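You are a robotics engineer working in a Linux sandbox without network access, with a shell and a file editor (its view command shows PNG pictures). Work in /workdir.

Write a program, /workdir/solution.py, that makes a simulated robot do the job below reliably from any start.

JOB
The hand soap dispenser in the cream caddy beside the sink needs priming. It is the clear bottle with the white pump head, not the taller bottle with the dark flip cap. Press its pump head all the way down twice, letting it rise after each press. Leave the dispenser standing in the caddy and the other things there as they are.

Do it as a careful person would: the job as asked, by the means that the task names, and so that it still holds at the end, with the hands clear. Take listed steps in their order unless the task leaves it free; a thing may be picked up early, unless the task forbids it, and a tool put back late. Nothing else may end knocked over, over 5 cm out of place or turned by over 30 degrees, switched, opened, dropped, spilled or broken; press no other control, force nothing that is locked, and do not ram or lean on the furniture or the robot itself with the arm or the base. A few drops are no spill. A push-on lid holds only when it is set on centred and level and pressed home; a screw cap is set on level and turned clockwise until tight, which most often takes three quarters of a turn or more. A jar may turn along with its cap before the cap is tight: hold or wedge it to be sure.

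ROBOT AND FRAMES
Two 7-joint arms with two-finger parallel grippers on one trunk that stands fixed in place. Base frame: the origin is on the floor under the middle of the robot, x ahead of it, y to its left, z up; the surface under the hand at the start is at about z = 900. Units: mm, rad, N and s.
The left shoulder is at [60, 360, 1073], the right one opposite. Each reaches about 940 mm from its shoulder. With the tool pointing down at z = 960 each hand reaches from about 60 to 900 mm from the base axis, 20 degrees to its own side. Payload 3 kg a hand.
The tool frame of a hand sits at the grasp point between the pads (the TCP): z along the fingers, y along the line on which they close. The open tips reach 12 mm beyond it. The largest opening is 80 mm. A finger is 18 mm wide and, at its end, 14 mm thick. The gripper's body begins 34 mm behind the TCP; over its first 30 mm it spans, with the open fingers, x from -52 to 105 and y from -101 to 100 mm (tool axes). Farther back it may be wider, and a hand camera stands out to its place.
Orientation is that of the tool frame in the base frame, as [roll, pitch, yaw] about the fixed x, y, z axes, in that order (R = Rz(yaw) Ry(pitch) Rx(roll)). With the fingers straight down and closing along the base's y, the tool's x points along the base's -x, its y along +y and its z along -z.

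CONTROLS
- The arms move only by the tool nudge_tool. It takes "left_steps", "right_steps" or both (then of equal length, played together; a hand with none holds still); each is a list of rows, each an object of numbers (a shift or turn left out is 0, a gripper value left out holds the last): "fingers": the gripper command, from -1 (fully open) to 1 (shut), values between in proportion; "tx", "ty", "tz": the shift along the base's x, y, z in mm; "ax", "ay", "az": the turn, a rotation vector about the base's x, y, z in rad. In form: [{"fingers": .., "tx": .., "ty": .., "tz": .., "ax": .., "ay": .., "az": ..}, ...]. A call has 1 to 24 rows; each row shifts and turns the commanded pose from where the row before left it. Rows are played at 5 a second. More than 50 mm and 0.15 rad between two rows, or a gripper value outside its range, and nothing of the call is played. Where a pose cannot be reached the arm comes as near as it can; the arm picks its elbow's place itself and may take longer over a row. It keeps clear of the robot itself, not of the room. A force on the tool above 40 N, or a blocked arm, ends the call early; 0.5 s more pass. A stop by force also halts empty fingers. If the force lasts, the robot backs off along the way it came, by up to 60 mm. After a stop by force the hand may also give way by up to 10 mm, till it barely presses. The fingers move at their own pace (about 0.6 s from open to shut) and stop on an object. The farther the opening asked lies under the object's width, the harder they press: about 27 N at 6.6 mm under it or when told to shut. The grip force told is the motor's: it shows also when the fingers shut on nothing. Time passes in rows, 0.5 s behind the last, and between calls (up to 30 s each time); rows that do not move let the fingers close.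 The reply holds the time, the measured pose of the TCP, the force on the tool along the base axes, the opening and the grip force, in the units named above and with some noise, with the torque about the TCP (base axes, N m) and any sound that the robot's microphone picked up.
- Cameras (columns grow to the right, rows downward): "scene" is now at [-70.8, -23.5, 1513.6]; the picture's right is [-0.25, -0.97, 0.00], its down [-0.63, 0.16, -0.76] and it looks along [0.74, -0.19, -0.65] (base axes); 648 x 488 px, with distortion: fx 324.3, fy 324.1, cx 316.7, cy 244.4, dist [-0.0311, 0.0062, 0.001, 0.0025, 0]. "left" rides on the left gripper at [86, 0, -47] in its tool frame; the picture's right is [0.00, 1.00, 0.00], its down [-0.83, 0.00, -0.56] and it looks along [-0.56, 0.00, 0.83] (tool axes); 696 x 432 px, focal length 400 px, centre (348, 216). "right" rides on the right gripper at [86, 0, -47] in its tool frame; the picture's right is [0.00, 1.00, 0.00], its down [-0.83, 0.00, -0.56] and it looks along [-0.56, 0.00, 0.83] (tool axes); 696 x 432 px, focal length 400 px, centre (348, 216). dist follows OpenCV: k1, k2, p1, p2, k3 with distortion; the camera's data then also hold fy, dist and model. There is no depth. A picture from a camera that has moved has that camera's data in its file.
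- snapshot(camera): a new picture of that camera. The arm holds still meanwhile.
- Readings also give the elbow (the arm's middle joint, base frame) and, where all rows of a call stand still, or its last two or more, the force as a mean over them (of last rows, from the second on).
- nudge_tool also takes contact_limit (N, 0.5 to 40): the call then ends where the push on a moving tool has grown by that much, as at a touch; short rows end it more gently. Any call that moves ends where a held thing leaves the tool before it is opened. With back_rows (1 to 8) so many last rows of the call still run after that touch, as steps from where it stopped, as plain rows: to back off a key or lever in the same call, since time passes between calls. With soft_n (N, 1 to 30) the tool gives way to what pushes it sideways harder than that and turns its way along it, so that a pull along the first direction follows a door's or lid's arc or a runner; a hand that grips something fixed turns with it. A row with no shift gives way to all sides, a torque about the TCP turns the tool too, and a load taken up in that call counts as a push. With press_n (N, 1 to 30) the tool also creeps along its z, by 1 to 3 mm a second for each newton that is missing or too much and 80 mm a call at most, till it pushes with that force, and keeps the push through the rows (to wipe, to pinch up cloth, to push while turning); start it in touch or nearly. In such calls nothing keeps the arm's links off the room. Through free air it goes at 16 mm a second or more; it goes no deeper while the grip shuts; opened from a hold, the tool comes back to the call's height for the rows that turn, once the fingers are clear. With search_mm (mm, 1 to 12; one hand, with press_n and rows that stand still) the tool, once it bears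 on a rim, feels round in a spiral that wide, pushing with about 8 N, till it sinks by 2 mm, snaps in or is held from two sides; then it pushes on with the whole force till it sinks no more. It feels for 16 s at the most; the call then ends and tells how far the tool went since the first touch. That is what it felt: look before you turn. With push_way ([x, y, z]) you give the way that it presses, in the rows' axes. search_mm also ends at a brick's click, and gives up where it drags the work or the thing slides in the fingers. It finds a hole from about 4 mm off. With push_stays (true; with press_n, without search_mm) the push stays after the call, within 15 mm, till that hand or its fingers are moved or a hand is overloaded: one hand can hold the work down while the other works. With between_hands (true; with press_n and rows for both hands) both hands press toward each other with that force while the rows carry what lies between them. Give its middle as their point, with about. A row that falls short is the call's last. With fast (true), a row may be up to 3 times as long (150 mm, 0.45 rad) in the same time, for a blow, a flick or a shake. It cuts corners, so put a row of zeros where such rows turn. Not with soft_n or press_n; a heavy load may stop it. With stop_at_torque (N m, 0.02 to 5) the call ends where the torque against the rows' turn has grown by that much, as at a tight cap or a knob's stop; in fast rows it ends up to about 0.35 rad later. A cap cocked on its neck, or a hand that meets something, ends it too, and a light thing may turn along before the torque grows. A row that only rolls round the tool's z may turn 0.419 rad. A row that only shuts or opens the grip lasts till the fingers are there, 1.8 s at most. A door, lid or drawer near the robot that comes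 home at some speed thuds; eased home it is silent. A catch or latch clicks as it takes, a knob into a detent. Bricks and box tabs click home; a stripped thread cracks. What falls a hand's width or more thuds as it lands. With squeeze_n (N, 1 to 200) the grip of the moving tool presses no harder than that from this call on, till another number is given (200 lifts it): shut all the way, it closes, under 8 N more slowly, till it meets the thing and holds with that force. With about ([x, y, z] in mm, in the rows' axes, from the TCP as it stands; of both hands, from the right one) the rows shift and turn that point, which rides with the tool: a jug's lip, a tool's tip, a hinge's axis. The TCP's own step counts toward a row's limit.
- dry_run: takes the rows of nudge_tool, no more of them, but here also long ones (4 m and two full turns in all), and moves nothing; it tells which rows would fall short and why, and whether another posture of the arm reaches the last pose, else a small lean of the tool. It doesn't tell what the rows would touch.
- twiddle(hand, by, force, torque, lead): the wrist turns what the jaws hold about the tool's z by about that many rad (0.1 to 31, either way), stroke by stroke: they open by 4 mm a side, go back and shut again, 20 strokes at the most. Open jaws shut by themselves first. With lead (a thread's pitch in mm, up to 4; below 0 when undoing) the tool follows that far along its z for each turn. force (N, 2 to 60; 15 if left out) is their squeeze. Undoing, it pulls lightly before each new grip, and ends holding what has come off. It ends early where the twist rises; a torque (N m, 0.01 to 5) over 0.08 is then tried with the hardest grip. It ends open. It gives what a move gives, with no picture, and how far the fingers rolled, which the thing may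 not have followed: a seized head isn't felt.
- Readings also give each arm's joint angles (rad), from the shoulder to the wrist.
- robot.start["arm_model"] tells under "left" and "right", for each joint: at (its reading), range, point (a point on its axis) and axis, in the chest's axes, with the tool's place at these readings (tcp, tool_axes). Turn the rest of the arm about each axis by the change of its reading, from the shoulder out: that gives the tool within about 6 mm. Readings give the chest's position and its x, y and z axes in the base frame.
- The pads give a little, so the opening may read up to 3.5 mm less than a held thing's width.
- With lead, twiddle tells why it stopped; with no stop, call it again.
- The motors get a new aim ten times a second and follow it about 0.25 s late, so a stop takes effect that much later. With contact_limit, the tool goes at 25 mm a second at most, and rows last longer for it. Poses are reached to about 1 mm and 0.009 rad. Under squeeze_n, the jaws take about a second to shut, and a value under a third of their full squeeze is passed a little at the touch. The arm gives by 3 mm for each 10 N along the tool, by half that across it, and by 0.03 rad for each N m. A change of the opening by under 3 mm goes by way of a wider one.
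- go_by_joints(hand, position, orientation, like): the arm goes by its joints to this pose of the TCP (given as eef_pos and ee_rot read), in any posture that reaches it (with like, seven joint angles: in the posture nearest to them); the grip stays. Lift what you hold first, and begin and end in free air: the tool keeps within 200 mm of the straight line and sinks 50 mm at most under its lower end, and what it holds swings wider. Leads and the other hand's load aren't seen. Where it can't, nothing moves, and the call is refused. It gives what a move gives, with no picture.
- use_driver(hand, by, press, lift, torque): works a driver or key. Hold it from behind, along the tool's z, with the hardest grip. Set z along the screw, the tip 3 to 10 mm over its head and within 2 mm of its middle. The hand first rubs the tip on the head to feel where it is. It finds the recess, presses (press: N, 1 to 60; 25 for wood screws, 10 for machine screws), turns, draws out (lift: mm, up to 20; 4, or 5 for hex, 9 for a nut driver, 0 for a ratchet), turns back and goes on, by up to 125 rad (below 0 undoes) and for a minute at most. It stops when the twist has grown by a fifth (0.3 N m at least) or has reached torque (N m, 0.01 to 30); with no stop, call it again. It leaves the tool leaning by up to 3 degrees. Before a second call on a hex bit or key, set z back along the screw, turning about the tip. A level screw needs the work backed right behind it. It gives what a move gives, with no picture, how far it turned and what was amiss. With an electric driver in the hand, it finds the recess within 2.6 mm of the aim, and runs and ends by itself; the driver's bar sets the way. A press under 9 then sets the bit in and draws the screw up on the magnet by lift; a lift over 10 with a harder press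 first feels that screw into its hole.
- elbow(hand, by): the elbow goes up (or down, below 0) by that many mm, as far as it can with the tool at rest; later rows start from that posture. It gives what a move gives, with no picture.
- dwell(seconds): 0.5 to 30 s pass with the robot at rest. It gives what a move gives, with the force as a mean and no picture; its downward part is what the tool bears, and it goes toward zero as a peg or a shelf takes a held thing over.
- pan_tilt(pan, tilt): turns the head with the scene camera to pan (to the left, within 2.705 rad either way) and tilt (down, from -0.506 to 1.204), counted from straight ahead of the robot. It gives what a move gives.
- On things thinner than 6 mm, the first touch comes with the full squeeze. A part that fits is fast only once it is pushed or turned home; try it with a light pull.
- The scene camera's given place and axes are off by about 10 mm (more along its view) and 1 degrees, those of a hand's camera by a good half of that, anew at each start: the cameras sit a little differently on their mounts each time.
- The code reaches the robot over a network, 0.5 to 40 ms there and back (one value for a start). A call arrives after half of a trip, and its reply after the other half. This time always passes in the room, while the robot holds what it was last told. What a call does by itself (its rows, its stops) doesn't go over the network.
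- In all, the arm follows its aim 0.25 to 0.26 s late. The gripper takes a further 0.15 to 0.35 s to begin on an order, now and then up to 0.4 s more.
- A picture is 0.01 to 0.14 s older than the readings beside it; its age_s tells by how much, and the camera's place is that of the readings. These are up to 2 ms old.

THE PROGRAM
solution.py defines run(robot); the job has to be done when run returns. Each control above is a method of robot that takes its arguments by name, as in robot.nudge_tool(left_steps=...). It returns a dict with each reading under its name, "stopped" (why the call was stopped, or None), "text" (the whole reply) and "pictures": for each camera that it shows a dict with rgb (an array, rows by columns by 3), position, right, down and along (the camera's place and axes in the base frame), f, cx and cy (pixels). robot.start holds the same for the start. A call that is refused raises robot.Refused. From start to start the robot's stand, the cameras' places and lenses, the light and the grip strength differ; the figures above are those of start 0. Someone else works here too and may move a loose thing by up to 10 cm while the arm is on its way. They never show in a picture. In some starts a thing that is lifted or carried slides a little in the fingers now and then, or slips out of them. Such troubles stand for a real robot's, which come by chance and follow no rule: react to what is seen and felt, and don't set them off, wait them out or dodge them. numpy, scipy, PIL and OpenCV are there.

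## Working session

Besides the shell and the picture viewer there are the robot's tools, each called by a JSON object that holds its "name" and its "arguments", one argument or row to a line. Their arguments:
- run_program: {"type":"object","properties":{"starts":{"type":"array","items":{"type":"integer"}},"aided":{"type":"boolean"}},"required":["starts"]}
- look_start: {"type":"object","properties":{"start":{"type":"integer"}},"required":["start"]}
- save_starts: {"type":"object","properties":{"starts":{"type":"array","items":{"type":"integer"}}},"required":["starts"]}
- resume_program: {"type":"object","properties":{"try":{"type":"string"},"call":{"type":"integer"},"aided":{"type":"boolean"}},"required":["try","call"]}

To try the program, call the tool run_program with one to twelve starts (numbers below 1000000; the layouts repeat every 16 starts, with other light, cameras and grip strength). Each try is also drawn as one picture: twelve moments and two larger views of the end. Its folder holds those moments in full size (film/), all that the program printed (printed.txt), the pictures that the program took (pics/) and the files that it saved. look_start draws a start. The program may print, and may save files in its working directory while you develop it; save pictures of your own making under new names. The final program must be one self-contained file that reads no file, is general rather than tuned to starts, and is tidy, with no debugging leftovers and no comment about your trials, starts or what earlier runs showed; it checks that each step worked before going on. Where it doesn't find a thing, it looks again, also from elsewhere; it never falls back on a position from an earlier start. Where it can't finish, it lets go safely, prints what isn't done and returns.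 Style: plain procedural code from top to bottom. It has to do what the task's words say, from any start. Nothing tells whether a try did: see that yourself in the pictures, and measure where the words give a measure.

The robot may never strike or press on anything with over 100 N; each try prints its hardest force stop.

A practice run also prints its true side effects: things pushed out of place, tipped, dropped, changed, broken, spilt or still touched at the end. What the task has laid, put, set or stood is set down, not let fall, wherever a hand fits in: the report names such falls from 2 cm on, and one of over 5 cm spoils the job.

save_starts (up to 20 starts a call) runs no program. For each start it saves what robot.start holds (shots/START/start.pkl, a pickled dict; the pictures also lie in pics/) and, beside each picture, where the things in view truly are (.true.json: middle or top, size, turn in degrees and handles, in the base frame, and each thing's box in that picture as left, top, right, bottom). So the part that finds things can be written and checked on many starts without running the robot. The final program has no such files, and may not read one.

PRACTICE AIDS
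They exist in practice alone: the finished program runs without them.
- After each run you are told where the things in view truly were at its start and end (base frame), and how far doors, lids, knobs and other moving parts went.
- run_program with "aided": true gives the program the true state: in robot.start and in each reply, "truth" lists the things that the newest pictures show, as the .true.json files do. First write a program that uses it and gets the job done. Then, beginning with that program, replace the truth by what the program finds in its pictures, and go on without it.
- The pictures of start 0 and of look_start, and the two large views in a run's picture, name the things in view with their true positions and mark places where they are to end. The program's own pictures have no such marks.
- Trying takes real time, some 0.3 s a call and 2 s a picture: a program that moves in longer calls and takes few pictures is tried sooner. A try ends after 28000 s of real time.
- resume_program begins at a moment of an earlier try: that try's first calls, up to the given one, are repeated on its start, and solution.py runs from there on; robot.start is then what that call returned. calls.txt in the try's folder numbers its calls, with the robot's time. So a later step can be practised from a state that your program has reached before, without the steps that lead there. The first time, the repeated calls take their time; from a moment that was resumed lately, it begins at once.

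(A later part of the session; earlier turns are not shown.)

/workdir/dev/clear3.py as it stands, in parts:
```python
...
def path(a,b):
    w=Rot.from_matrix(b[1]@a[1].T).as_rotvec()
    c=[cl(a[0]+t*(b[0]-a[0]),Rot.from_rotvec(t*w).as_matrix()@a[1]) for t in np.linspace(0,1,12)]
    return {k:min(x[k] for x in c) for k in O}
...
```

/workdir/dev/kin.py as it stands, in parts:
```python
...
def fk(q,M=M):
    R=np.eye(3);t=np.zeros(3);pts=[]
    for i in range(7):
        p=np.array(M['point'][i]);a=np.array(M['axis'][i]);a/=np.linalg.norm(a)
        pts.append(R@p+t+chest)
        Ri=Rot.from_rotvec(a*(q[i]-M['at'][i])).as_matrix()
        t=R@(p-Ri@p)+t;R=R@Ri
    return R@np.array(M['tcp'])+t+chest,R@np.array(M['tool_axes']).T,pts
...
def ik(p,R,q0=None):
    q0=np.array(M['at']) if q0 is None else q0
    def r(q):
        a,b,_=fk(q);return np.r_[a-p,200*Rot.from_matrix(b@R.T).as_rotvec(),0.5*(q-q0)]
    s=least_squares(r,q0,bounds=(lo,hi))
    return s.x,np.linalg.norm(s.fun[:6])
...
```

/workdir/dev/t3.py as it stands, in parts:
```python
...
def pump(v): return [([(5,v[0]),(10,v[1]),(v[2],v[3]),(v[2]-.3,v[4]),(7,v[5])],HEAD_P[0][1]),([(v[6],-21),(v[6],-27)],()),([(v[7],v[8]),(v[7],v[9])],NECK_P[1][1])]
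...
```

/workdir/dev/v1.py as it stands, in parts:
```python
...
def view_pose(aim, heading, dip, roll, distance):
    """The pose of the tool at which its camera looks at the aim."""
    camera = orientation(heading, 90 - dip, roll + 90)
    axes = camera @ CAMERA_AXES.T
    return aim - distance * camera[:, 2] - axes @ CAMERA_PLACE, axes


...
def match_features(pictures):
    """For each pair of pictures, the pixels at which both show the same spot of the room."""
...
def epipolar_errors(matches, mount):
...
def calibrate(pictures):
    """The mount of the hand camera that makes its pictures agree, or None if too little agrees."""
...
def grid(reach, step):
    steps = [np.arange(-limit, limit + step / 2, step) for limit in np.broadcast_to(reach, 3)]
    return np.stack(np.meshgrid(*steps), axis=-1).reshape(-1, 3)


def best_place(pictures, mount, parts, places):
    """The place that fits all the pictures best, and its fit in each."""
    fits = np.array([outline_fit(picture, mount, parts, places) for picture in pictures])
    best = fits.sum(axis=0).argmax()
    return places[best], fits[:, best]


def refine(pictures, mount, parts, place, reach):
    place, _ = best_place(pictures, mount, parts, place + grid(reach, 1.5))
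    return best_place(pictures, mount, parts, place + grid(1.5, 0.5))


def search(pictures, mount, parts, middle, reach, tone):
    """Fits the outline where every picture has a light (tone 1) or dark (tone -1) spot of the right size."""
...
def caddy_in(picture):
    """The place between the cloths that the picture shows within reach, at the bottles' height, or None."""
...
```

{"name": "run_program", "arguments": {
  "starts": [0,1,2,3,4,5,6,7,8,9],
  "aided": true
}}

```text
start 0: the program ran to its end; ended at 105 s after 77 calls; force stops 0; side effects: none; picture: runs/010_start0/film.png
truly, at the start (base frame, mm): hand soap pump middle [748.0, -11.0, 1082.0], slid to -0.0 (shut 0.0, open 11.0); tap spout middle [625.0, 603.0, 1206.0], turned to 0.0 degrees (shut 0.0, open 50.0); flip cap middle [695.0, 17.0, 1113.0], turned to 138.0 degrees (shut 0.0, open 150.0); tap lever middle [695.0, 531.0, 1042.0], turned to -0.0 degrees (shut 0.0, open 50.0); tap heat knob middle [697.0, 550.0, 1039.0], turned to 0.0 degrees (shut 0.0, open 70.0); cleaning cloth middle [631.0, -54.0, 992.0]; sponge cloth middle [721.0, 60.0, 963.0]; washing-up liquid bottle middle [674.0, 0.0, 1005.0], turned 0.0 degrees; scouring sponge middle [664.0, 46.0, 951.0]
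truly, at the end (base frame, mm): hand soap pump middle [748.0, -11.0, 1082.0], slid to -0.0 (shut 0.0, open 11.0); flip cap middle [695.0, 17.0, 1113.0], turned to 138.1 degrees (shut 0.0, open 150.0); bonsai crown middle [923.0, -54.0, 1229.0], turned to -0.0 degrees (shut 0.0, open 8.0); cleaning cloth middle [631.0, -54.0, 992.0]; scouring sponge middle [732.0, -85.0, 958.0]; washing-up liquid bottle middle [673.0, -1.0, 1005.0], turned 0.0 degrees; hand soap bottle middle [749.0, -8.0, 984.0], turned -90.0 degrees; tap spout middle [625.0, 603.0, 1206.0], turned to 0.0 degrees (shut 0.0, open 50.0); sink caddy middle [705.0, -17.0, 952.0], turned -90.0 degrees; sponge cloth middle [721.0, 60.0, 963.0]; scouring sponge middle [664.0, 46.0, 951.0]; small glass bottle middle [759.0, 66.0, 966.0], turned -90.0 degrees; potted bonsai middle [924.0, -13.0, 1044.0], turned -90.0 degrees; tap lever middle [695.0, 531.0, 1042.0], turned to -0.0 degrees (shut 0.0, open 50.0); concrete planter middle [924.0, -13.0, 975.0], turned -90.0 degrees; tap heat knob middle [697.0, 550.0, 1039.0], turned to 0.0 degrees (shut 0.0, open 70.0)
truly, parts that move: hand soap pump slides from 0 (shut) to 11 (open) mm: -0 at the start, -0 to 11 on the way, -0 at the end; tap spout turns from 0 (shut) to 50 (open) degrees: 0 at the start, 0 to 0 on the way, 0 at the end; flip cap turns from 0 (shut) to 150 (open) degrees: 138 at the start, 138 to 138.1 on the way, 138.1 at the end; tap lever turns from 0 (shut) to 50 (open) degrees: -0 at the start, -0 to -0 on the way, -0 at the end; tap heat knob turns from 0 (shut) to 70 (open) degrees: 0 at the start, 0 to 0 on the way, 0 at the end; bonsai crown turns from 0 (shut) to 8 (open) degrees: -0 at the start, -0 to -0 on the way, -0 at the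 end
CASE moved
found (array([ 748.4,   -6.5, 1087. ]), array([6.739e+02, 1.000e+00, 1.103e+03]))
A check at the pump head failed.
found (array([ 747.9,   -8. , 1085.5]), array([ 6.7340e+02, -5.0000e-01,  1.1015e+03]))
Done: the pump head was pressed to its stop 2 times and rose after each press.
TRACE [0.0, 2.2, 4.4, 6.2, 8.4, 11.0, 0.0, 1.9, 4.5, 7.3, 9.2, 11.0, 0.0] set()

start 1: the program ran to its end; ended at 118 s after 83 calls; force stops 0; side effects: none; picture: runs/010_start1/film.png
truly, at the start (base frame, mm): hand soap pump middle [798.0, -11.0, 1082.0], slid to -0.0 (shut 0.0, open 11.0); flip cap middle [745.0, 17.0, 1113.0], turned to 138.0 degrees (shut 0.0, open 150.0); cleaning cloth middle [681.0, -54.0, 992.0]; tap spout middle [676.0, 603.0, 1206.0], turned to 0.0 degrees (shut 0.0, open 50.0); scouring sponge middle [782.0, -85.0, 958.0]; washing-up liquid bottle middle [724.0, -1.0, 1005.0], turned 0.0 degrees
truly, at the end (base frame, mm): hand soap pump middle [798.0, -11.0, 1082.0], slid to -0.0 (shut 0.0, open 11.0); flip cap middle [745.0, 17.0, 1113.0], turned to 138.1 degrees (shut 0.0, open 150.0); bonsai crown middle [973.0, -55.0, 1229.0], turned to -0.0 degrees (shut 0.0, open 8.0); cleaning cloth middle [681.0, -54.0, 992.0]; scouring sponge middle [782.0, -85.0, 958.0]; washing-up liquid bottle middle [723.0, -1.0, 1005.0], turned 0.0 degrees; hand soap bottle middle [798.0, -8.0, 984.0], turned -90.0 degrees; scouring sponge middle [785.0, -84.0, 922.0]; sink caddy middle [755.0, -17.0, 952.0], turned -90.0 degrees; sponge cloth middle [771.0, 60.0, 963.0]; scouring sponge middle [714.0, 46.0, 951.0]; potted bonsai middle [974.0, -13.0, 1044.0], turned -90.0 degrees; small glass bottle middle [809.0, 66.0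, 966.0], turned -90.0 degrees; tap spout middle [676.0, 603.0, 1206.0], turned to 0.0 degrees (shut 0.0, open 50.0); concrete planter middle [974.0, -13.0, 975.0], turned -90.0 degrees; tap lever middle [745.0, 531.0, 1042.0], turned to -0.0 degrees (shut 0.0, open 50.0)
truly, parts that move: hand soap pump slides from 0 (shut) to 11 (open) mm: -0 at the start, -0 to 11 on the way, -0 at the end; flip cap turns from 0 (shut) to 150 (open) degrees: 138 at the start, 138 to 138.1 on the way, 138.1 at the end; tap spout turns from 0 (shut) to 50 (open) degrees: 0 at the start, 0 to 0 on the way, 0 at the end; hob power key slides from 0 (shut) to 2 (open) mm: -0 at the start, -0 to -0 on the way, -0 at the end; tap lever turns from 0 (shut) to 50 (open) degrees: -0 at the start, -0 to -0 on the way, -0 at the end; bonsai crown turns from 0 (shut) to 8 (open) degrees: -0 at the start, -0 to -0 on the way, -0 at the end
CASE miss
found (array([ 798.7,   -9.7, 1086.5]), array([ 723.7,   -2.7, 1103.5]))
A check at the pump head failed.
found (array([ 798.7,   -8.3, 1086. ]), array([ 723.2,   -1.3, 1103. ]))
Done: the pump head was pressed to its stop 2 times and rose after each press.
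TRACE [0.0, 1.8, 4.4, 6.9, 9.1, 11.0, 0.0, 2.2, 4.4, 6.6, 9.4, 11.0, 0.0] set()

start 2: the program ran to its end; ended at 144 s after 113 calls; force stops 0; side effects: none; picture: runs/010_start2/film.png
truly, at the start (base frame, mm): hand soap pump middle [848.0, -11.0, 1082.0], slid to -0.0 (shut 0.0, open 11.0)
truly, at the end (base frame, mm): hand soap pump middle [848.0, -11.0, 1082.0], slid to -0.0 (shut 0.0, open 11.0); flip cap middle [795.0, 17.0, 1113.0], turned to 138.1 degrees (shut 0.0, open 150.0); bonsai crown middle [1023.0, -55.0, 1229.0], turned to -0.0 degrees (shut 0.0, open 8.0); cleaning cloth middle [731.0, -54.0, 992.0]; scouring sponge middle [832.0, -85.0, 958.0]; washing-up liquid bottle middle [774.0, -1.0, 1005.0], turned 0.0 degrees; hand soap bottle middle [849.0, -8.0, 984.0], turned -90.0 degrees; scouring sponge middle [835.0, -84.0, 922.0]; sink caddy middle [805.0, -17.0, 952.0], turned -90.0 degrees; sponge cloth middle [821.0, 60.0, 963.0]; scouring sponge middle [765.0, 46.0, 951.0]; potted bonsai middle [1024.0, -13.0, 1044.0], turned -90.0 degrees; small glass bottle middle [860.0, 66.0, 966.0], turned -90.0 degrees; concrete planter middle [1024.0, -13.0, 975.0], turned -90.0 degrees
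truly, parts that move: hand soap pump slides from 0 (shut) to 11 (open) mm: -0 at the start, -0 to 11 on the way, -0 at the end; hob power key slides from 0 (shut) to 2 (open) mm: -0 at the start, -0 to -0 on the way, -0 at the end; hob minus key slides from 0 (shut) to 2 (open) mm: -0 at the start, -0 to -0 on the way, -0 at the end; flip cap turns from 0 (shut) to 150 (open) degrees: 138 at the start, 138 to 138.1 on the way, 138.1 at the end; bonsai crown turns from 0 (shut) to 8 (open) degrees: -0 at the start, -0 to -0 on the way, -0 at the end
CASE third
found (array([ 849.5,   -7.8, 1088. ]), array([ 7.7400e+02, -8.0000e-01,  1.1045e+03]))
The pump head and the dark cap were not both seen clearly.
found (array([ 850.3,   -8.4, 1089. ]), array([ 7.748e+02, -9.000e-01,  1.106e+03]))
The pump head and the dark cap were not both seen clearly.
found None
The pump head and the dark cap were not both seen clearly.
found (array([ 849.6,   -8.5, 1088. ]), array([ 7.746e+02, -5.000e-01,  1.105e+03]))
Done: the pump head was pressed to its stop 2 times and rose after each press.
TRACE [0.0, 1.2, 3.4, 5.4, 8.0, 9.9, 11.0, 0.0, 1.1, 3.6, 5.4, 8.0, 10.3, 11.0, 0.0] {'right hand out of reach, approached as far as the arm can'}

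start 3: the program ran to its end; ended at 104 s after 88 calls; force stops 0; side effects: none; picture: runs/010_start3/film.png
truly, at the start (base frame, mm): hand soap pump middle [748.0, -11.0, 1082.0], slid to -0.0 (shut 0.0, open 11.0); flip cap middle [695.0, 17.0, 1113.0], turned to 138.0 degrees (shut 0.0, open 150.0); washing-up liquid bottle middle [674.0, -1.0, 1005.0], turned 0.0 degrees; cleaning cloth middle [631.0, -54.0, 992.0]; scouring sponge middle [665.0, 46.0, 951.0]; sponge cloth middle [721.0, 60.0, 963.0]
truly, at the end (base frame, mm): hand soap pump middle [748.0, -11.0, 1082.0], slid to -0.0 (shut 0.0, open 11.0); flip cap middle [695.0, 17.0, 1113.0], turned to 138.0 degrees (shut 0.0, open 150.0); cleaning cloth middle [631.0, -54.0, 992.0]; washing-up liquid bottle middle [674.0, -1.0, 1005.0], turned 0.0 degrees; hand soap bottle middle [749.0, -8.0, 984.0], turned -90.0 degrees; scouring sponge middle [732.0, -85.0, 958.0]; bonsai crown middle [923.0, -55.0, 1229.0], turned to -0.0 degrees (shut 0.0, open 8.0); sponge cloth middle [721.0, 60.0, 963.0]; scouring sponge middle [665.0, 46.0, 951.0]; sink caddy middle [705.0, -17.0, 952.0], turned -90.0 degrees; small glass bottle middle [760.0, 66.0, 966.0], turned -90.0 degrees; potted bonsai middle [924.0, -13.0, 1044.0], turned -90.0 degrees; concrete planter middle [924.0, -13.0, 975.0], turned -90.0 degrees; tap spout middle [626.0, 603.0, 1206.0], turned to 0.0 degrees (shut 0.0, open 50.0); tap lever middle [695.0, 531.0, 1042.0], turned to -0.0 degrees (shut 0.0, open 50.0); tap heat knob middle [697.0, 550.0, 1039.0], turned to 0.0 degrees (shut 0.0, open 70.0)
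truly, parts that move: hand soap pump slides from 0 (shut) to 11 (open) mm: -0 at the start, -0 to -0 on the way, -0 at the end; flip cap turns from 0 (shut) to 150 (open) degrees: 138 at the start, 138 to 138 on the way, 138 at the end; hob power key slides from 0 (shut) to 2 (open) mm: -0 at the start, -0 to -0 on the way, -0 at the end; tap spout turns from 0 (shut) to 50 (open) degrees: 0 at the start, 0 to 0 on the way, 0 at the end; tap lever turns from 0 (shut) to 50 (open) degrees: -0 at the start, -0 to -0 on the way, -0 at the end; tap heat knob turns from 0 (shut) to 70 (open) degrees: 0 at the start, 0 to 0 on the way, 0 at the end; bonsai crown turns from 0 (shut) to 8 (open) degrees: -0 at the start, -0 to -0 on the way, -0 at the end
CASE never
found (array([ 750. ,   -7.9, 1087. ]), array([ 6.7500e+02, -4.0000e-01,  1.1035e+03]))
The pump head and the dark cap were not both seen clearly.
found (array([ 749.6,   -7.8, 1085.5]), array([ 6.7360e+02, -8.0000e-01,  1.1025e+03]))
The pump head and the dark cap were not both seen clearly.
found (array([ 750.2,   -8. , 1085.5]), array([ 6.747e+02, -5.000e-01,  1.102e+03]))
The pump head and the dark cap were not both seen clearly.
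found (array([ 749.5,   -7.2, 1087.5]), array([ 6.7400e+02, -2.0000e-01,  1.1045e+03]))
The pump head and the dark cap were not both seen clearly.
Not done: only 0 of 2 presses were made.
TRACE [0.0] set()

start 4: the program ran to its end; ended at 110 s after 80 calls; force stops 0; side effects: none; picture: runs/010_start4/film.png
truly, at the start (base frame, mm): hand soap pump middle [798.0, -11.0, 1082.0], slid to -0.0 (shut 0.0, open 11.0); flip cap middle [745.0, 17.0, 1113.0], turned to 138.0 degrees (shut 0.0, open 150.0); cleaning cloth middle [681.0, -54.0, 992.0]; washing-up liquid bottle middle [724.0, 0.0, 1005.0], turned 0.0 degrees; scouring sponge middle [782.0, -85.0, 958.0]; scouring sponge middle [714.0, 46.0, 951.0]
truly, at the end (base frame, mm): hand soap pump middle [798.0, -11.0, 1082.0], slid to -0.0 (shut 0.0, open 11.0); flip cap middle [745.0, 17.0, 1113.0], turned to 138.1 degrees (shut 0.0, open 150.0); bonsai crown middle [973.0, -54.0, 1229.0], turned to -0.0 degrees (shut 0.0, open 8.0); cleaning cloth middle [681.0, -54.0, 992.0]; scouring sponge middle [782.0, -85.0, 958.0]; washing-up liquid bottle middle [723.0, -1.0, 1005.0], turned 0.0 degrees; hand soap bottle middle [798.0, -8.0, 984.0], turned -90.0 degrees; scouring sponge middle [785.0, -84.0, 922.0]; sink caddy middle [755.0, -17.0, 952.0], turned -90.0 degrees; sponge cloth middle [771.0, 60.0, 963.0]; scouring sponge middle [714.0, 46.0, 951.0]; potted bonsai middle [974.0, -13.0, 1044.0], turned -90.0 degrees; small glass bottle middle [809.0, 66.0, 966.0], turned -90.0 degrees; concrete planter middle [974.0, -13.0, 975.0], turned -90.0 degrees; tap spout middle [675.0, 603.0, 1206.0], turned to 0.0 degrees (shut 0.0, open 50.0)
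truly, parts that move: hand soap pump slides from 0 (shut) to 11 (open) mm: -0 at the start, -0 to 11 on the way, -0 at the end; flip cap turns from 0 (shut) to 150 (open) degrees: 138 at the start, 138 to 138.1 on the way, 138.1 at the end; hob power key slides from 0 (shut) to 2 (open) mm: -0 at the start, -0 to -0 on the way, -0 at the end; tap spout turns from 0 (shut) to 50 (open) degrees: 0 at the start, 0 to 0 on the way, 0 at the end; bonsai crown turns from 0 (shut) to 8 (open) degrees: -0 at the start, -0 to -0 on the way, -0 at the end
CASE notup
found (array([ 799. ,   -7.8, 1087.5]), array([ 7.245e+02, -3.000e-01,  1.104e+03]))
A check at the pump head failed.
found (array([ 799.4,   -7.9, 1086. ]), array([ 7.2490e+02, -4.0000e-01,  1.1025e+03]))
Done: the pump head was pressed to its stop 2 times and rose after each press.
TRACE [0.0, 1.3, 3.8, 5.9, 8.6, 10.5, 11.0, 0.0, 1.9, 4.4, 7.0, 8.9, 11.0, 0.0] set()

start 5: the program ran to its end; ended at 70 s after 56 calls; force stops 0; side effects: none; picture: runs/010_start5/film.png
truly, at the start (base frame, mm): hand soap pump middle [848.0, -11.0, 1082.0], slid to -0.0 (shut 0.0, open 11.0); flip cap middle [795.0, 17.0, 1113.0], turned to 138.0 degrees (shut 0.0, open 150.0); washing-up liquid bottle middle [774.0, 0.0, 1005.0], turned 0.0 degrees; scouring sponge middle [764.0, 46.0, 951.0]; cleaning cloth middle [731.0, -54.0, 992.0]; tap spout middle [725.0, 603.0, 1206.0], turned to 0.0 degrees (shut 0.0, open 50.0); sponge cloth middle [821.0, 60.0, 963.0]
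truly, at the end (base frame, mm): hand soap pump middle [848.0, -11.0, 1082.0], slid to -0.0 (shut 0.0, open 11.0); flip cap middle [795.0, 17.0, 1113.0], turned to 138.1 degrees (shut 0.0, open 150.0); bonsai crown middle [1023.0, -54.0, 1229.0], turned to -0.0 degrees (shut 0.0, open 8.0); cleaning cloth middle [731.0, -54.0, 992.0]; scouring sponge middle [832.0, -85.0, 958.0]; washing-up liquid bottle middle [773.0, -1.0, 1005.0], turned 0.0 degrees; hand soap bottle middle [849.0, -8.0, 984.0], turned -90.0 degrees; sink caddy middle [805.0, -17.0, 952.0], turned -90.0 degrees; tap spout middle [725.0, 603.0, 1206.0], turned to 0.0 degrees (shut 0.0, open 50.0); sponge cloth middle [821.0, 60.0, 963.0]; scouring sponge middle [764.0, 46.0, 951.0]; potted bonsai middle [1024.0, -13.0, 1044.0], turned -90.0 degrees; small glass bottle middle [859.0, 66.0, 966.0], turned -90.0 degrees; concrete planter middle [1024.0, -13.0, 975.0], turned -90.0 degrees; tap lever middle [795.0, 531.0, 1042.0], turned to -0.0 degrees (shut 0.0, open 50.0); tap heat knob middle [797.0, 550.0, 1039.0], turned to 0.0 degrees (shut 0.0, open 70.0)
truly, parts that move: hand soap pump slides from 0 (shut) to 11 (open) mm: -0 at the start, -0 to 11 on the way, -0 at the end; flip cap turns from 0 (shut) to 150 (open) degrees: 138 at the start, 138 to 138.1 on the way, 138.1 at the end; tap spout turns from 0 (shut) to 50 (open) degrees: 0 at the start, 0 to 0 on the way, 0 at the end; hob power key slides from 0 (shut) to 2 (open) mm: -0 at the start, -0 to -0 on the way, -0 at the end; hob minus key slides from 0 (shut) to 2 (open) mm: -0 at the start, -0 to -0 on the way, -0 at the end; tap lever turns from 0 (shut) to 50 (open) degrees: -0 at the start, -0 to -0 on the way, -0 at the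 end; tap heat knob turns from 0 (shut) to 70 (open) degrees: 0 at the start, 0 to 0 on the way, 0 at the end; bonsai crown turns from 0 (shut) to 8 (open) degrees: -0 at the start, -0 to -0 on the way, -0 at the end
CASE handcam
found (array([ 848.8,   -7.2, 1087.5]), array([ 7.733e+02, -2.000e-01,  1.104e+03]))
Done: the pump head was pressed to its stop 2 times and rose after each press.
TRACE [0.0, 1.0, 3.5, 6.2, 8.1, 9.8, 11.0, 0.0, 1.7, 4.0, 5.9, 7.7, 9.6, 11.0, 0.0] set()

start 6: the program ran to its end; ended at 66 s after 47 calls; force stops 0; side effects: none; picture: runs/010_start6/film.png
truly, at the start (base frame, mm): hand soap pump middle [748.0, -11.0, 1082.0], slid to -0.0 (shut 0.0, open 11.0); flip cap middle [695.0, 17.0, 1113.0], turned to 138.0 degrees (shut 0.0, open 150.0); washing-up liquid bottle middle [674.0, 0.0, 1005.0], turned 0.0 degrees; cleaning cloth middle [631.0, -54.0, 992.0]; scouring sponge middle [664.0, 46.0, 951.0]; sponge cloth middle [721.0, 60.0, 963.0]
truly, at the end (base frame, mm): hand soap pump middle [748.0, -11.0, 1082.0], slid to -0.0 (shut 0.0, open 11.0); flip cap middle [695.0, 17.0, 1113.0], turned to 138.1 degrees (shut 0.0, open 150.0); bonsai crown middle [923.0, -54.0, 1229.0], turned to -0.0 degrees (shut 0.0, open 8.0); cleaning cloth middle [631.0, -54.0, 992.0]; scouring sponge middle [732.0, -85.0, 958.0]; washing-up liquid bottle middle [673.0, -1.0, 1005.0], turned 0.0 degrees; hand soap bottle middle [748.0, -8.0, 984.0], turned -90.0 degrees; sink caddy middle [705.0, -17.0, 952.0], turned -90.0 degrees; sponge cloth middle [721.0, 60.0, 963.0]; scouring sponge middle [664.0, 46.0, 951.0]; potted bonsai middle [924.0, -13.0, 1044.0], turned -90.0 degrees; small glass bottle middle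 [759.0, 66.0, 966.0], turned -90.0 degrees; tap spout middle [625.0, 603.0, 1206.0], turned to 0.0 degrees (shut 0.0, open 50.0); concrete planter middle [924.0, -13.0, 975.0], turned -90.0 degrees; tap lever middle [695.0, 531.0, 1042.0], turned to -0.0 degrees (shut 0.0, open 50.0); tap heat knob middle [697.0, 550.0, 1039.0], turned to 0.0 degrees (shut 0.0, open 70.0)
truly, parts that move: hand soap pump slides from 0 (shut) to 11 (open) mm: -0 at the start, -0 to 11 on the way, -0 at the end; flip cap turns from 0 (shut) to 150 (open) degrees: 138 at the start, 138 to 138.1 on the way, 138.1 at the end; tap spout turns from 0 (shut) to 50 (open) degrees: 0 at the start, 0 to 0 on the way, 0 at the end; tap lever turns from 0 (shut) to 50 (open) degrees: -0 at the start, -0 to -0 on the way, -0 at the end; tap heat knob turns from 0 (shut) to 70 (open) degrees: 0 at the start, 0 to 0 on the way, 0 at the end; bonsai crown turns from 0 (shut) to 8 (open) degrees: -0 at the start, -0 to -0 on the way, -0 at the end
CASE high
found (array([ 749. ,   -7.2, 1088.5]), array([6.7400e+02, 3.0000e-01, 1.1055e+03]))
Done: the pump head was pressed to its stop 2 times and rose after each press.
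TRACE [0.0, 0.7, 3.0, 5.1, 7.1, 9.9, 11.0, 0.0, 0.7, 2.9, 5.4, 8.2, 10.6, 11.0, 0.0] set()

start 7: the program ran to its end; ended at 63 s after 42 calls; force stops 0; side effects: none; picture: runs/010_start7/film.png
truly, at the start (base frame, mm): hand soap pump middle [798.0, -11.0, 1082.0], slid to -0.0 (shut 0.0, open 11.0); flip cap middle [745.0, 17.0, 1113.0], turned to 138.0 degrees (shut 0.0, open 150.0); cleaning cloth middle [681.0, -54.0, 992.0]; washing-up liquid bottle middle [724.0, 0.0, 1005.0], turned 0.0 degrees; tap spout middle [675.0, 603.0, 1206.0], turned to 0.0 degrees (shut 0.0, open 50.0); scouring sponge middle [782.0, -85.0, 958.0]
truly, at the end (base frame, mm): hand soap pump middle [798.0, -11.0, 1082.0], slid to -0.0 (shut 0.0, open 11.0); flip cap middle [745.0, 17.0, 1113.0], turned to 138.1 degrees (shut 0.0, open 150.0); bonsai crown middle [973.0, -54.0, 1229.0], turned to -0.0 degrees (shut 0.0, open 8.0); cleaning cloth middle [681.0, -54.0, 992.0]; scouring sponge middle [782.0, -85.0, 958.0]; washing-up liquid bottle middle [723.0, -1.0, 1005.0], turned 0.0 degrees; hand soap bottle middle [798.0, -8.0, 984.0], turned -90.0 degrees; sink caddy middle [755.0, -17.0, 952.0], turned -90.0 degrees; sponge cloth middle [771.0, 60.0, 963.0]; scouring sponge middle [714.0, 46.0, 951.0]; small glass bottle middle [809.0, 66.0, 966.0], turned -90.0 degrees; potted bonsai middle [974.0, -13.0, 1044.0], turned -90.0 degrees; concrete planter middle [974.0, -13.0, 975.0], turned -90.0 degrees; tap spout middle [675.0, 603.0, 1206.0], turned to 0.0 degrees (shut 0.0, open 50.0)
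truly, parts that move: hand soap pump slides from 0 (shut) to 11 (open) mm: -0 at the start, -0 to 11 on the way, -0 at the end; flip cap turns from 0 (shut) to 150 (open) degrees: 138 at the start, 138 to 138.1 on the way, 138.1 at the end; tap spout turns from 0 (shut) to 50 (open) degrees: 0 at the start, 0 to 0 on the way, 0 at the end; hob power key slides from 0 (shut) to 2 (open) mm: -0 at the start, -0 to -0 on the way, -0 at the end; bonsai crown turns from 0 (shut) to 8 (open) degrees: -0 at the start, -0 to -0 on the way, -0 at the end
CASE low
found (array([ 797.2,   -8. , 1087.5]), array([ 7.2170e+02, -1.0000e+00,  1.1045e+03]))
Done: the pump head was pressed to its stop 2 times and rose after each press.
TRACE [0.0, 3.9, 6.0, 8.1, 10.8, 11.0, 0.0, 3.6, 5.9, 8.6, 11.0, 0.0] set()

start 8: the program ran to its end; ended at 64 s after 44 calls; force stops 0; side effects: none; picture: runs/010_start8/film.png
truly, at the start (base frame, mm): hand soap pump middle [848.0, -11.0, 1082.0], slid to -0.0 (shut 0.0, open 11.0); tap spout middle [726.0, 603.0, 1206.0], turned to 0.0 degrees (shut 0.0, open 50.0); hob power key middle [395.0, -388.0, 906.0], slid to -0.0 (shut 0.0, open 2.0); cleaning cloth middle [731.0, -54.0, 992.0]; flip cap middle [795.0, 17.0, 1113.0], turned to 138.0 degrees (shut 0.0, open 150.0); hob minus key middle [395.0, -428.0, 906.0], slid to -0.0 (shut 0.0, open 2.0)
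truly, at the end (base frame, mm): hand soap pump middle [848.0, -11.0, 1082.0], slid to -0.0 (shut 0.0, open 11.0); flip cap middle [795.0, 17.0, 1113.0], turned to 138.1 degrees (shut 0.0, open 150.0); bonsai crown middle [1023.0, -55.0, 1229.0], turned to -0.0 degrees (shut 0.0, open 8.0); cleaning cloth middle [731.0, -54.0, 992.0]; scouring sponge middle [832.0, -85.0, 958.0]; washing-up liquid bottle middle [773.0, -1.0, 1005.0], turned 0.0 degrees; hand soap bottle middle [848.0, -8.0, 984.0], turned -90.0 degrees; sink caddy middle [805.0, -17.0, 952.0], turned -90.0 degrees; sponge cloth middle [821.0, 60.0, 963.0]; scouring sponge middle [764.0, 46.0, 951.0]; small glass bottle middle [859.0, 66.0, 966.0], turned -90.0 degrees; potted bonsai middle [1024.0, -13.0, 1044.0], turned -90.0 degrees; tap spout middle [726.0, 603.0, 1206.0], turned to 0.0 degrees (shut 0.0, open 50.0); concrete planter middle [1024.0, -13.0, 975.0], turned -90.0 degrees
truly, parts that move: hand soap pump slides from 0 (shut) to 11 (open) mm: -0 at the start, -0 to 11 on the way, -0 at the end; tap spout turns from 0 (shut) to 50 (open) degrees: 0 at the start, 0 to 0 on the way, 0 at the end; hob power key slides from 0 (shut) to 2 (open) mm: -0 at the start, -0 to -0 on the way, -0 at the end; flip cap turns from 0 (shut) to 150 (open) degrees: 138 at the start, 138 to 138.1 on the way, 138.1 at the end; hob minus key slides from 0 (shut) to 2 (open) mm: -0 at the start, -0 to -0 on the way, -0 at the end; hob plus key slides from 0 (shut) to 2 (open) mm: -0 at the start, -0 to -0 on the way, -0 at the end; bonsai crown turns from 0 (shut) to 8 (open) degrees: -0 at the start, -0 to -0 on the way, -0 at the end
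CASE side
found (array([ 848.7,   -8.8, 1086. ]), array([ 773.2,   -1.8, 1103. ]))
Done: the pump head was pressed to its stop 2 times and rose after each press.
TRACE [0.0, 2.1, 4.9, 6.8, 8.9, 11.0, 0.0, 2.3, 4.2, 6.6, 8.7, 11.0, 0.0] set()

start 9: the program ran to its end; ended at 111 s after 80 calls; force stops 0; side effects: none; picture: runs/010_start9/film.png
truly, at the start (base frame, mm): hand soap pump middle [748.0, -11.0, 1082.0], slid to -0.0 (shut 0.0, open 11.0); flip cap middle [695.0, 17.0, 1113.0], turned to 138.0 degrees (shut 0.0, open 150.0); cleaning cloth middle [631.0, -54.0, 992.0]; washing-up liquid bottle middle [674.0, -1.0, 1005.0], turned 0.0 degrees; scouring sponge middle [732.0, -85.0, 958.0]; bonsai crown middle [923.0, -55.0, 1229.0], turned to -0.0 degrees (shut 0.0, open 8.0); scouring sponge middle [735.0, -84.0, 922.0]; hand soap bottle middle [749.0, -8.0, 984.0], turned -90.0 degrees; sink caddy middle [705.0, -17.0, 952.0], turned -90.0 degrees
truly, at the end (base frame, mm): hand soap pump middle [748.0, -11.0, 1082.0], slid to -0.0 (shut 0.0, open 11.0); flip cap middle [695.0, 17.0, 1113.0], turned to 138.1 degrees (shut 0.0, open 150.0); bonsai crown middle [923.0, -55.0, 1229.0], turned to -0.0 degrees (shut 0.0, open 8.0); cleaning cloth middle [632.0, -54.0, 992.0]; scouring sponge middle [732.0, -85.0, 958.0]; washing-up liquid bottle middle [673.0, -1.0, 1005.0], turned 0.0 degrees; hand soap bottle middle [749.0, -8.0, 984.0], turned -90.0 degrees; sink caddy middle [705.0, -17.0, 952.0], turned -90.0 degrees; sponge cloth middle [721.0, 60.0, 963.0]; scouring sponge middle [664.0, 46.0, 951.0]; potted bonsai middle [924.0, -13.0, 1044.0], turned -90.0 degrees; small glass bottle middle [759.0, 66.0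, 966.0], turned -90.0 degrees; concrete planter middle [924.0, -13.0, 975.0], turned -90.0 degrees; tap spout middle [626.0, 603.0, 1206.0], turned to 0.0 degrees (shut 0.0, open 50.0)
truly, parts that move: hand soap pump slides from 0 (shut) to 11 (open) mm: -0 at the start, -0 to 11 on the way, -0 at the end; flip cap turns from 0 (shut) to 150 (open) degrees: 138 at the start, 138 to 138.1 on the way, 138.1 at the end; bonsai crown turns from 0 (shut) to 8 (open) degrees: -0 at the start, -0 to -0 on the way, -0 at the end; tap spout turns from 0 (shut) to 50 (open) degrees: 0 at the start, 0 to 0 on the way, 0 at the end
CASE bump
found (array([ 748.7,   -7.9, 1088.5]), array([ 6.7370e+02, -4.0000e-01,  1.1045e+03]))
stopped in row 6 (right hand): the force on the tool changed by as much as was asked; the commanded pose now lies on the row's line, as far along as the tool got
A check at the pump head failed.
found (array([ 749.1,   -7.5, 1088.5]), array([ 6.736e+02, -5.000e-01,  1.105e+03]))
Done: the pump head was pressed to its stop 2 times and rose after each press.
TRACE [0.0, 2.8, 0.0, 0.1, 2.7, 5.0, 7.7, 9.9, 11.0, 0.0, 0.6, 2.8, 5.1, 7.6, 9.8, 11.0, 0.0] set()
```

```bash
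cd /workdir; cp dev/v1.py solution.py; sed -n 44,70p runs/010_start2/calls.txt | tr '\n' ';'; echo; cat > dev/t6.py <<'E'
import sys;sys.path.insert(0,'dev');sys.path.insert(0,'.')
import numpy as np, solution as S
from kin import *
np.set_printoptions(precision=2,suppress=True,linewidth=200)
print(lo,hi)
for x in (749,849):
  P=np.array([x,-8,1087.])
  for turn in (5,0,-4,-8,-12):
    q=None;out=[]
    for aim,views in ((P+[-80,8,-27],S.WIDE_VIEWS),(P,S.CLOSE_VIEWS)):
      for h,dp,r,D in views:
        p,R=S.view_pose(aim,h+turn,dp,r,D);q,e=ik(p,R,q);pts=fk(q)[2]
        out.append(f"e{e:.0f} m{np.minimum(q-lo,hi-q).min():.2f}/j{np.minimum(q-lo,hi-q).argmin()} z{p[2]:.0f} w{pts[5].round()}")
    print(x,turn,' | '.join(out))
E
python dev/t6.py
```

```text
44 54.7 s snapshot;45 58.8 s pan_tilt;46 58.8 s snapshot;47 59.8 s dwell;48 60.8 s dwell;49 62.1 s nudge_tool;50 63.2 s dwell;51 64.5 s nudge_tool;52 65.5 s dwell;53 67.6 s nudge_tool;54 67.6 s snapshot;55 68.7 s dwell;56 70.8 s nudge_tool;57 70.8 s snapshot;58 71.8 s dwell;59 73.7 s nudge_tool;60 73.8 s snapshot;61 76.4 s dwell;62 78.1 s nudge_tool;63 78.8 s nudge_tool;64 79.5 s nudge_tool;65 80.5 s pan_tilt;66 80.5 s snapshot;67 81.6 s dwell;68 82.6 s dwell;69 83.9 s nudge_tool;70 84.9 s dwell;
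[-2.86 -1.73 -2.86  0.1  -2.86 -0.58 -3.65] [2.86 1.73 2.86 3.04 2.86 3.12 2.08]
749 5 e0 m1.03/j3 z1269 w[ 363. -153. 1440.] | e0 m1.04/j3 z1256 w[ 406. -194. 1424.] | e0 m1.25/j3 z1225 w[ 515. -270. 1405.] | e0 m1.32/j3 z1186 w[ 618. -222. 1353.] | e0 m1.33/j3 z1189 w[ 539. -152. 1340.]
749 0 e0 m1.05/j3 z1269 w[ 357. -136. 1440.] | e0 m1.02/j3 z1256 w[ 395. -181. 1424.] | e0 m1.17/j3 z1225 w[ 492. -264. 1402.] | e0 m1.41/j3 z1186 w[ 600. -215. 1349.] | e0 m1.30/j3 z1189 w[ 530. -144. 1338.]
749 -4 e0 m1.07/j3 z1269 w[ 353. -122. 1441.] | e0 m1.02/j3 z1256 w[ 387. -169. 1424.] | e0 m1.11/j3 z1225 w[ 475. -258. 1398.] | e0 m1.46/j3 z1186 w[ 587. -210. 1346.] | e0 m1.29/j3 z1189 w[ 525. -138. 1336.]
749 -8 e0 m1.09/j3 z1269 w[ 350. -107. 1442.] | e0 m1.02/j3 z1256 w[ 380. -158. 1424.] | e0 m1.05/j3 z1225 w[ 459. -251. 1395.] | e0 m1.40/j3 z1186 w[ 574. -204. 1343.] | e0 m1.28/j3 z1189 w[ 520. -131. 1335.]
749 -12 e0 m1.12/j3 z1269 w[ 349.  -92. 1444.] | e0 m1.03/j3 z1256 w[ 374. -145. 1425.] | e0 m1.00/j3 z1225 w[ 443. -243. 1392.] | e0 m1.35/j3 z1186 w[ 561. -197. 1340.] | e0 m1.28/j3 z1189 w[ 516. -124. 1334.]
849 5 e0 m1.31/j3 z1269 w[ 460. -148. 1440.] | e0 m1.35/j3 z1256 w[ 504. -188. 1424.] | e0 m1.24/j3 z1225 w[ 615. -273. 1404.] | e4 m0.36/j3 z1186 w[ 717. -240. 1339.] | e0 m1.11/j3 z1189 w[ 642. -161. 1338.]
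849 0 e0 m1.32/j3 z1269 w[ 454. -132. 1440.] | e0 m1.33/j3 z1256 w[ 492. -175. 1424.] | e0 m1.36/j3 z1225 w[ 593. -265. 1401.] | e0 m0.69/j3 z1186 w[ 702. -225. 1344.] | e0 m1.15/j3 z1189 w[ 629. -142. 1338.]
849 -4 e0 m1.34/j3 z1269 w[ 450. -118. 1441.] | e0 m1.32/j3 z1256 w[ 484. -164. 1424.] | e0 m1.44/j3 z1225 w[ 575. -257. 1399.] | e0 m0.85/j3 z1186 w[ 688. -218. 1342.] | e0 m1.17/j3 z1189 w[ 623. -134. 1337.]
849 -8 e0 m1.36/j3 z1269 w[ 448. -103. 1442.] | e0 m1.31/j3 z1256 w[ 477. -152. 1424.] | e0 m1.42/j3 z1225 w[ 558. -249. 1396.] | e0 m0.97/j3 z1186 w[ 675. -210. 1340.] | e0 m1.19/j3 z1189 w[ 618. -126. 1336.]
849 -12 e0 m1.39/j3 z1269 w[ 446.  -88. 1443.] | e0 m1.32/j3 z1256 w[ 471. -140. 1425.] | e0 m1.35/j3 z1225 w[ 542. -240. 1393.] | e0 m1.06/j3 z1186 w[ 662. -202. 1337.] | e0 m1.20/j3 z1189 w[ 613. -117. 1335.]
```

```bash
cd /workdir; cat > dev/margins.py <<'E'
import sys,glob,json;sys.path.insert(0,'.')
import numpy as np, solution as S
from PIL import Image
from multiprocessing import Pool
np.set_printoptions(precision=2,suppress=True,linewidth=200)
def load(f):
    p={k:(np.array(v) if isinstance(v,list) else v) for k,v in json.load(open(f[:-4]+'.json')).items()}
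    p['rgb']=np.array(Image.open(f).convert('RGB'));return p
def one(d):
    fs=sorted(glob.glob(d+'/pics/*_right.png'))[1:][-9:];pics=[load(f) for f in fs]
    caddy=S.caddy_in(load(sorted(glob.glob(d+'/pics/*_scene.png'))[-1]))
    if len(pics)<9: return d+' short'
    m=S.calibrate(pics[:3]);n=(abs(S.epipolar_errors(S.match_features(pics[:3]),m))<1).sum()
    p,f1=S.search(pics[:3],m,S.PUMP,caddy,(180,180,60),1)
    m=S.calibrate(pics[:5]);p,f2=S.refine(pics[:5],m,S.PUMP,p,9.)
    c,f3=S.search(pics[:5],m,S.CAP,p+15*S.UP,(150,150,36),-1)
    P=np.array([749+50*round((p[0]-749)/50),-8,1087])
    st=S.best_place([pics[5]],m,S.PUMP,p+S.grid(3,1.5))[1][0];sc=S.best_place([pics[5]],m,S.CAP,c+S.grid(3,1.5))[1][0]
    wrong=max(S.best_place([pics[5]],m,S.CAP,c+o+S.grid(3,1.5))[1][0] for o in([20,0,0],[-20,0,0],[0,25,0],[0,-25,0],[30,30,0],[-30,-30,0],[0,60,0]))
    o=''
    for pic in pics[6:]:
        neck,nf=S.best_place([pic],m,S.NECK,p+S.grid(4.5,1.5));head,hf=S.best_place([pic],m,S.HEAD,neck+S.grid((1,1,15),.5))
        o+=f' {nf[0]:.2f}/{hf[0]:.2f}/{head[2]-neck[2]:+.1f}'
    return f"{d[5:]:16} cad{(caddy-P)[:2].round().astype(int)} n{n} w{f1.min():.2f} c{f2.min():.2f} cap{f3.mean():.2f} err{(p-P).round(1)} st{st:.2f} stcap{sc:.2f}({wrong:.2f}) up{o}"
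if __name__=='__main__':
    for l in Pool(4).map(one,sys.argv[1:]): print(l)
E
python dev/margins.py runs/009_* runs/010_start{0,2,5}; python -c "
from PIL import Image
import glob
fs=[sorted(glob.glob(d+'/pics/*_right.png'))[6] for d in sorted(glob.glob('runs/009_*'))]
M=Image.new('RGB',(696*2,432*2))
for i,f in enumerate(fs): M.paste(Image.open(f),(696*(i%2),432*(i//2)))
M.save('dev/a.png')"
```

```text
009_start103     cad[-81  11] n97 w0.35 c0.38 cap0.57 err[-0.7  0.  -1.5] st0.42 stcap0.23(0.14) up 0.39/0.35/-0.5 0.41/0.35/-0.5 0.43/0.32/+0.0
009_start107     cad[-55  -9] n71 w0.35 c0.36 cap0.56 err[-0.5 -0.2 -0.5] st0.42 stcap0.22(0.12) up 0.39/0.44/+0.0 0.39/0.43/+0.0 0.39/0.41/+0.0
009_start110     cad[-98  22] n80 w0.35 c0.35 cap0.58 err[0.2 0.2 0. ] st0.46 stcap0.24(0.10) up 0.41/0.37/+1.0 0.40/0.38/+1.0 0.41/0.37/+1.0
009_start126     cad[-33  21] n61 w0.34 c0.34 cap0.57 err[-1.1 -0.6  0. ] st0.43 stcap0.22(0.10) up 0.40/0.45/-0.5 0.41/0.46/-0.5 0.38/0.44/+1.0
010_start0       cad[-96   7] n81 w0.26 c0.26 cap0.56 err[-1.1  0.  -1.5] st0.42 stcap0.24(0.12) up 0.41/0.41/+0.0 0.42/0.43/+0.0 0.42/0.43/+0.0
010_start2       cad[-70   6] n76 w0.36 c0.36 cap0.58 err[ 0.6 -0.5  1. ] st0.42 stcap0.20(0.12) up 0.37/0.38/-0.5 0.37/0.40/+1.0 0.38/0.39/+0.5
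010_start5       cad[-114   19] n77 w0.31 c0.37 cap0.54 err[-0.  1.  0.] st0.43 stcap0.19(0.10) up 0.39/0.42/+0.5 0.40/0.39/+0.5 0.40/0.39/+0.5
```

View /workdir/dev/a.png

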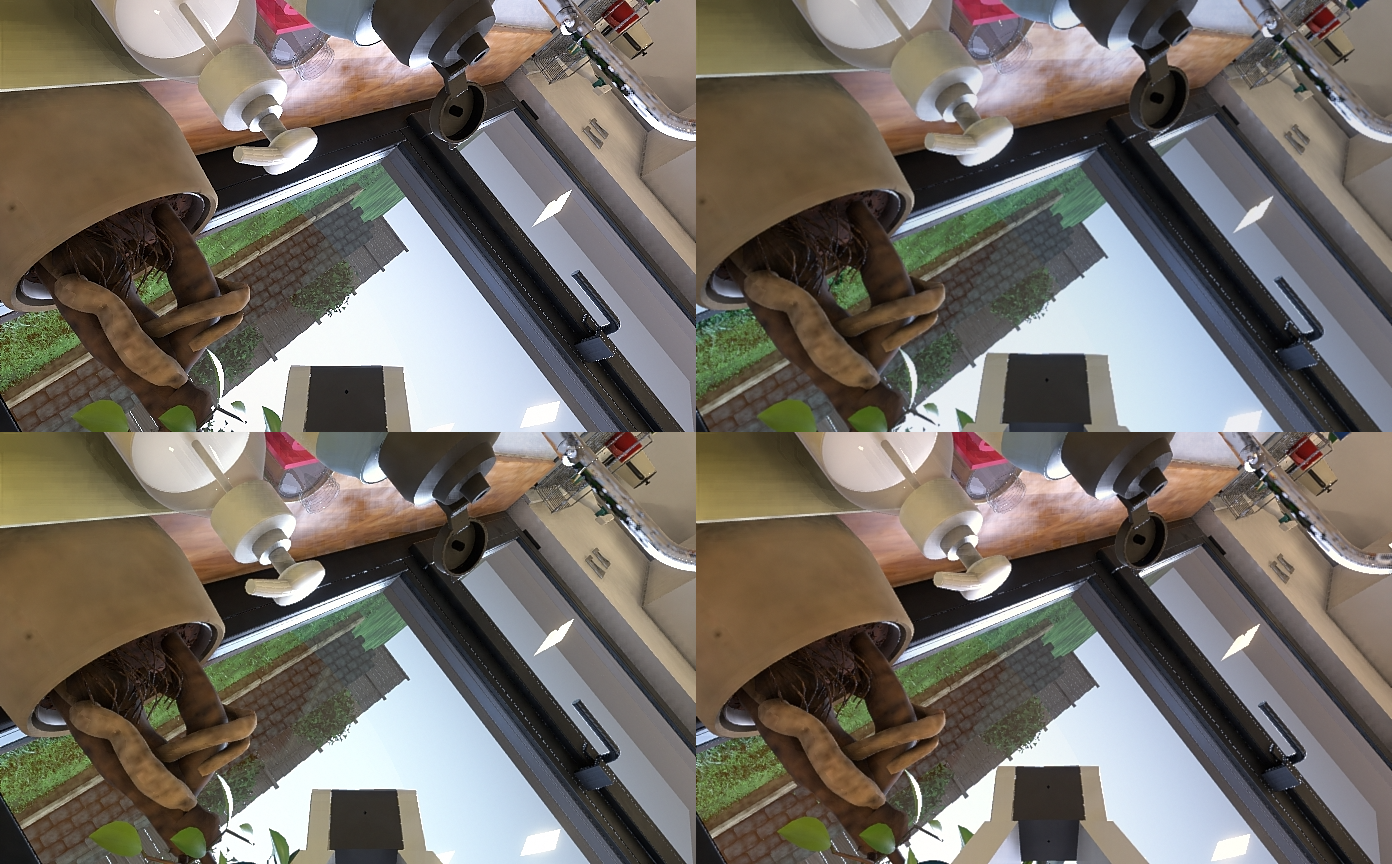

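```bash
cd /workdir; cat > dev/t7.py <<'E'
import sys,pickle,glob
sys.path.insert(0,'.');sys.path.insert(0,'dev')
import numpy as np, solution as S, aided as A
for f in sorted(glob.glob('runs/006_start*/log.pkl')):
    L=pickle.load(open(f,'rb'));pics=[s['pictures']['right'] for _,_,s in L]
    P=np.array(A.pump(L[0][2])['handles'][0])
    m=S.calibrate(pics[:5]);p,f2=S.refine(pics[:5],m,S.PUMP,P,6.)
    c,f3=S.refine(pics[:5],m,S.CAP,P+[-75,8,16],6.)
    fit=lambda parts,q:S.best_place([pics[5]],m,parts,q+S.grid(3,1.5))[1][0]
    O=([20,0,0],[-20,0,0],[0,25,0],[0,-25,0],[30,30,0],[-30,-30,0],[0,60,0],[0,-60,0],[60,0,0])
    print(f[5:17],'pump',fit(S.PUMP,p).round(2),max(fit(S.PUMP,p+o) for o in O).round(2),'cap',fit(S.CAP,c).round(2),max(fit(S.CAP,c+o) for o in O).round(2),f3.round(2))
E
python dev/t7.py
```

```text
006_start0/l pump 0.32 0.18 cap 0.37 0.19 [0.54 0.55 0.45 0.66 0.54]
006_start1/l pump 0.32 0.17 cap 0.4 0.17 [0.55 0.55 0.55 0.68 0.55]
006_start12/ pump 0.42 0.17 cap 0.37 0.17 [0.52 0.57 0.49 0.65 0.52]
006_start2/l pump 0.39 0.17 cap 0.32 0.16 [0.56 0.58 0.5  0.64 0.53]
006_start4/l pump 0.36 0.2 cap 0.34 0.17 [0.53 0.57 0.46 0.64 0.5 ]
006_start5/l pump 0.3 0.17 cap 0.33 0.16 [0.53 0.53 0.54 0.64 0.53]
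006_start8/l pump 0.42 0.14 cap 0.29 0.17 [0.59 0.55 0.57 0.67 0.52]
006_start9/l pump 0.32 0.13 cap 0.27 0.12 [0.58 0.57 0.51 0.5  0.5 ]
```

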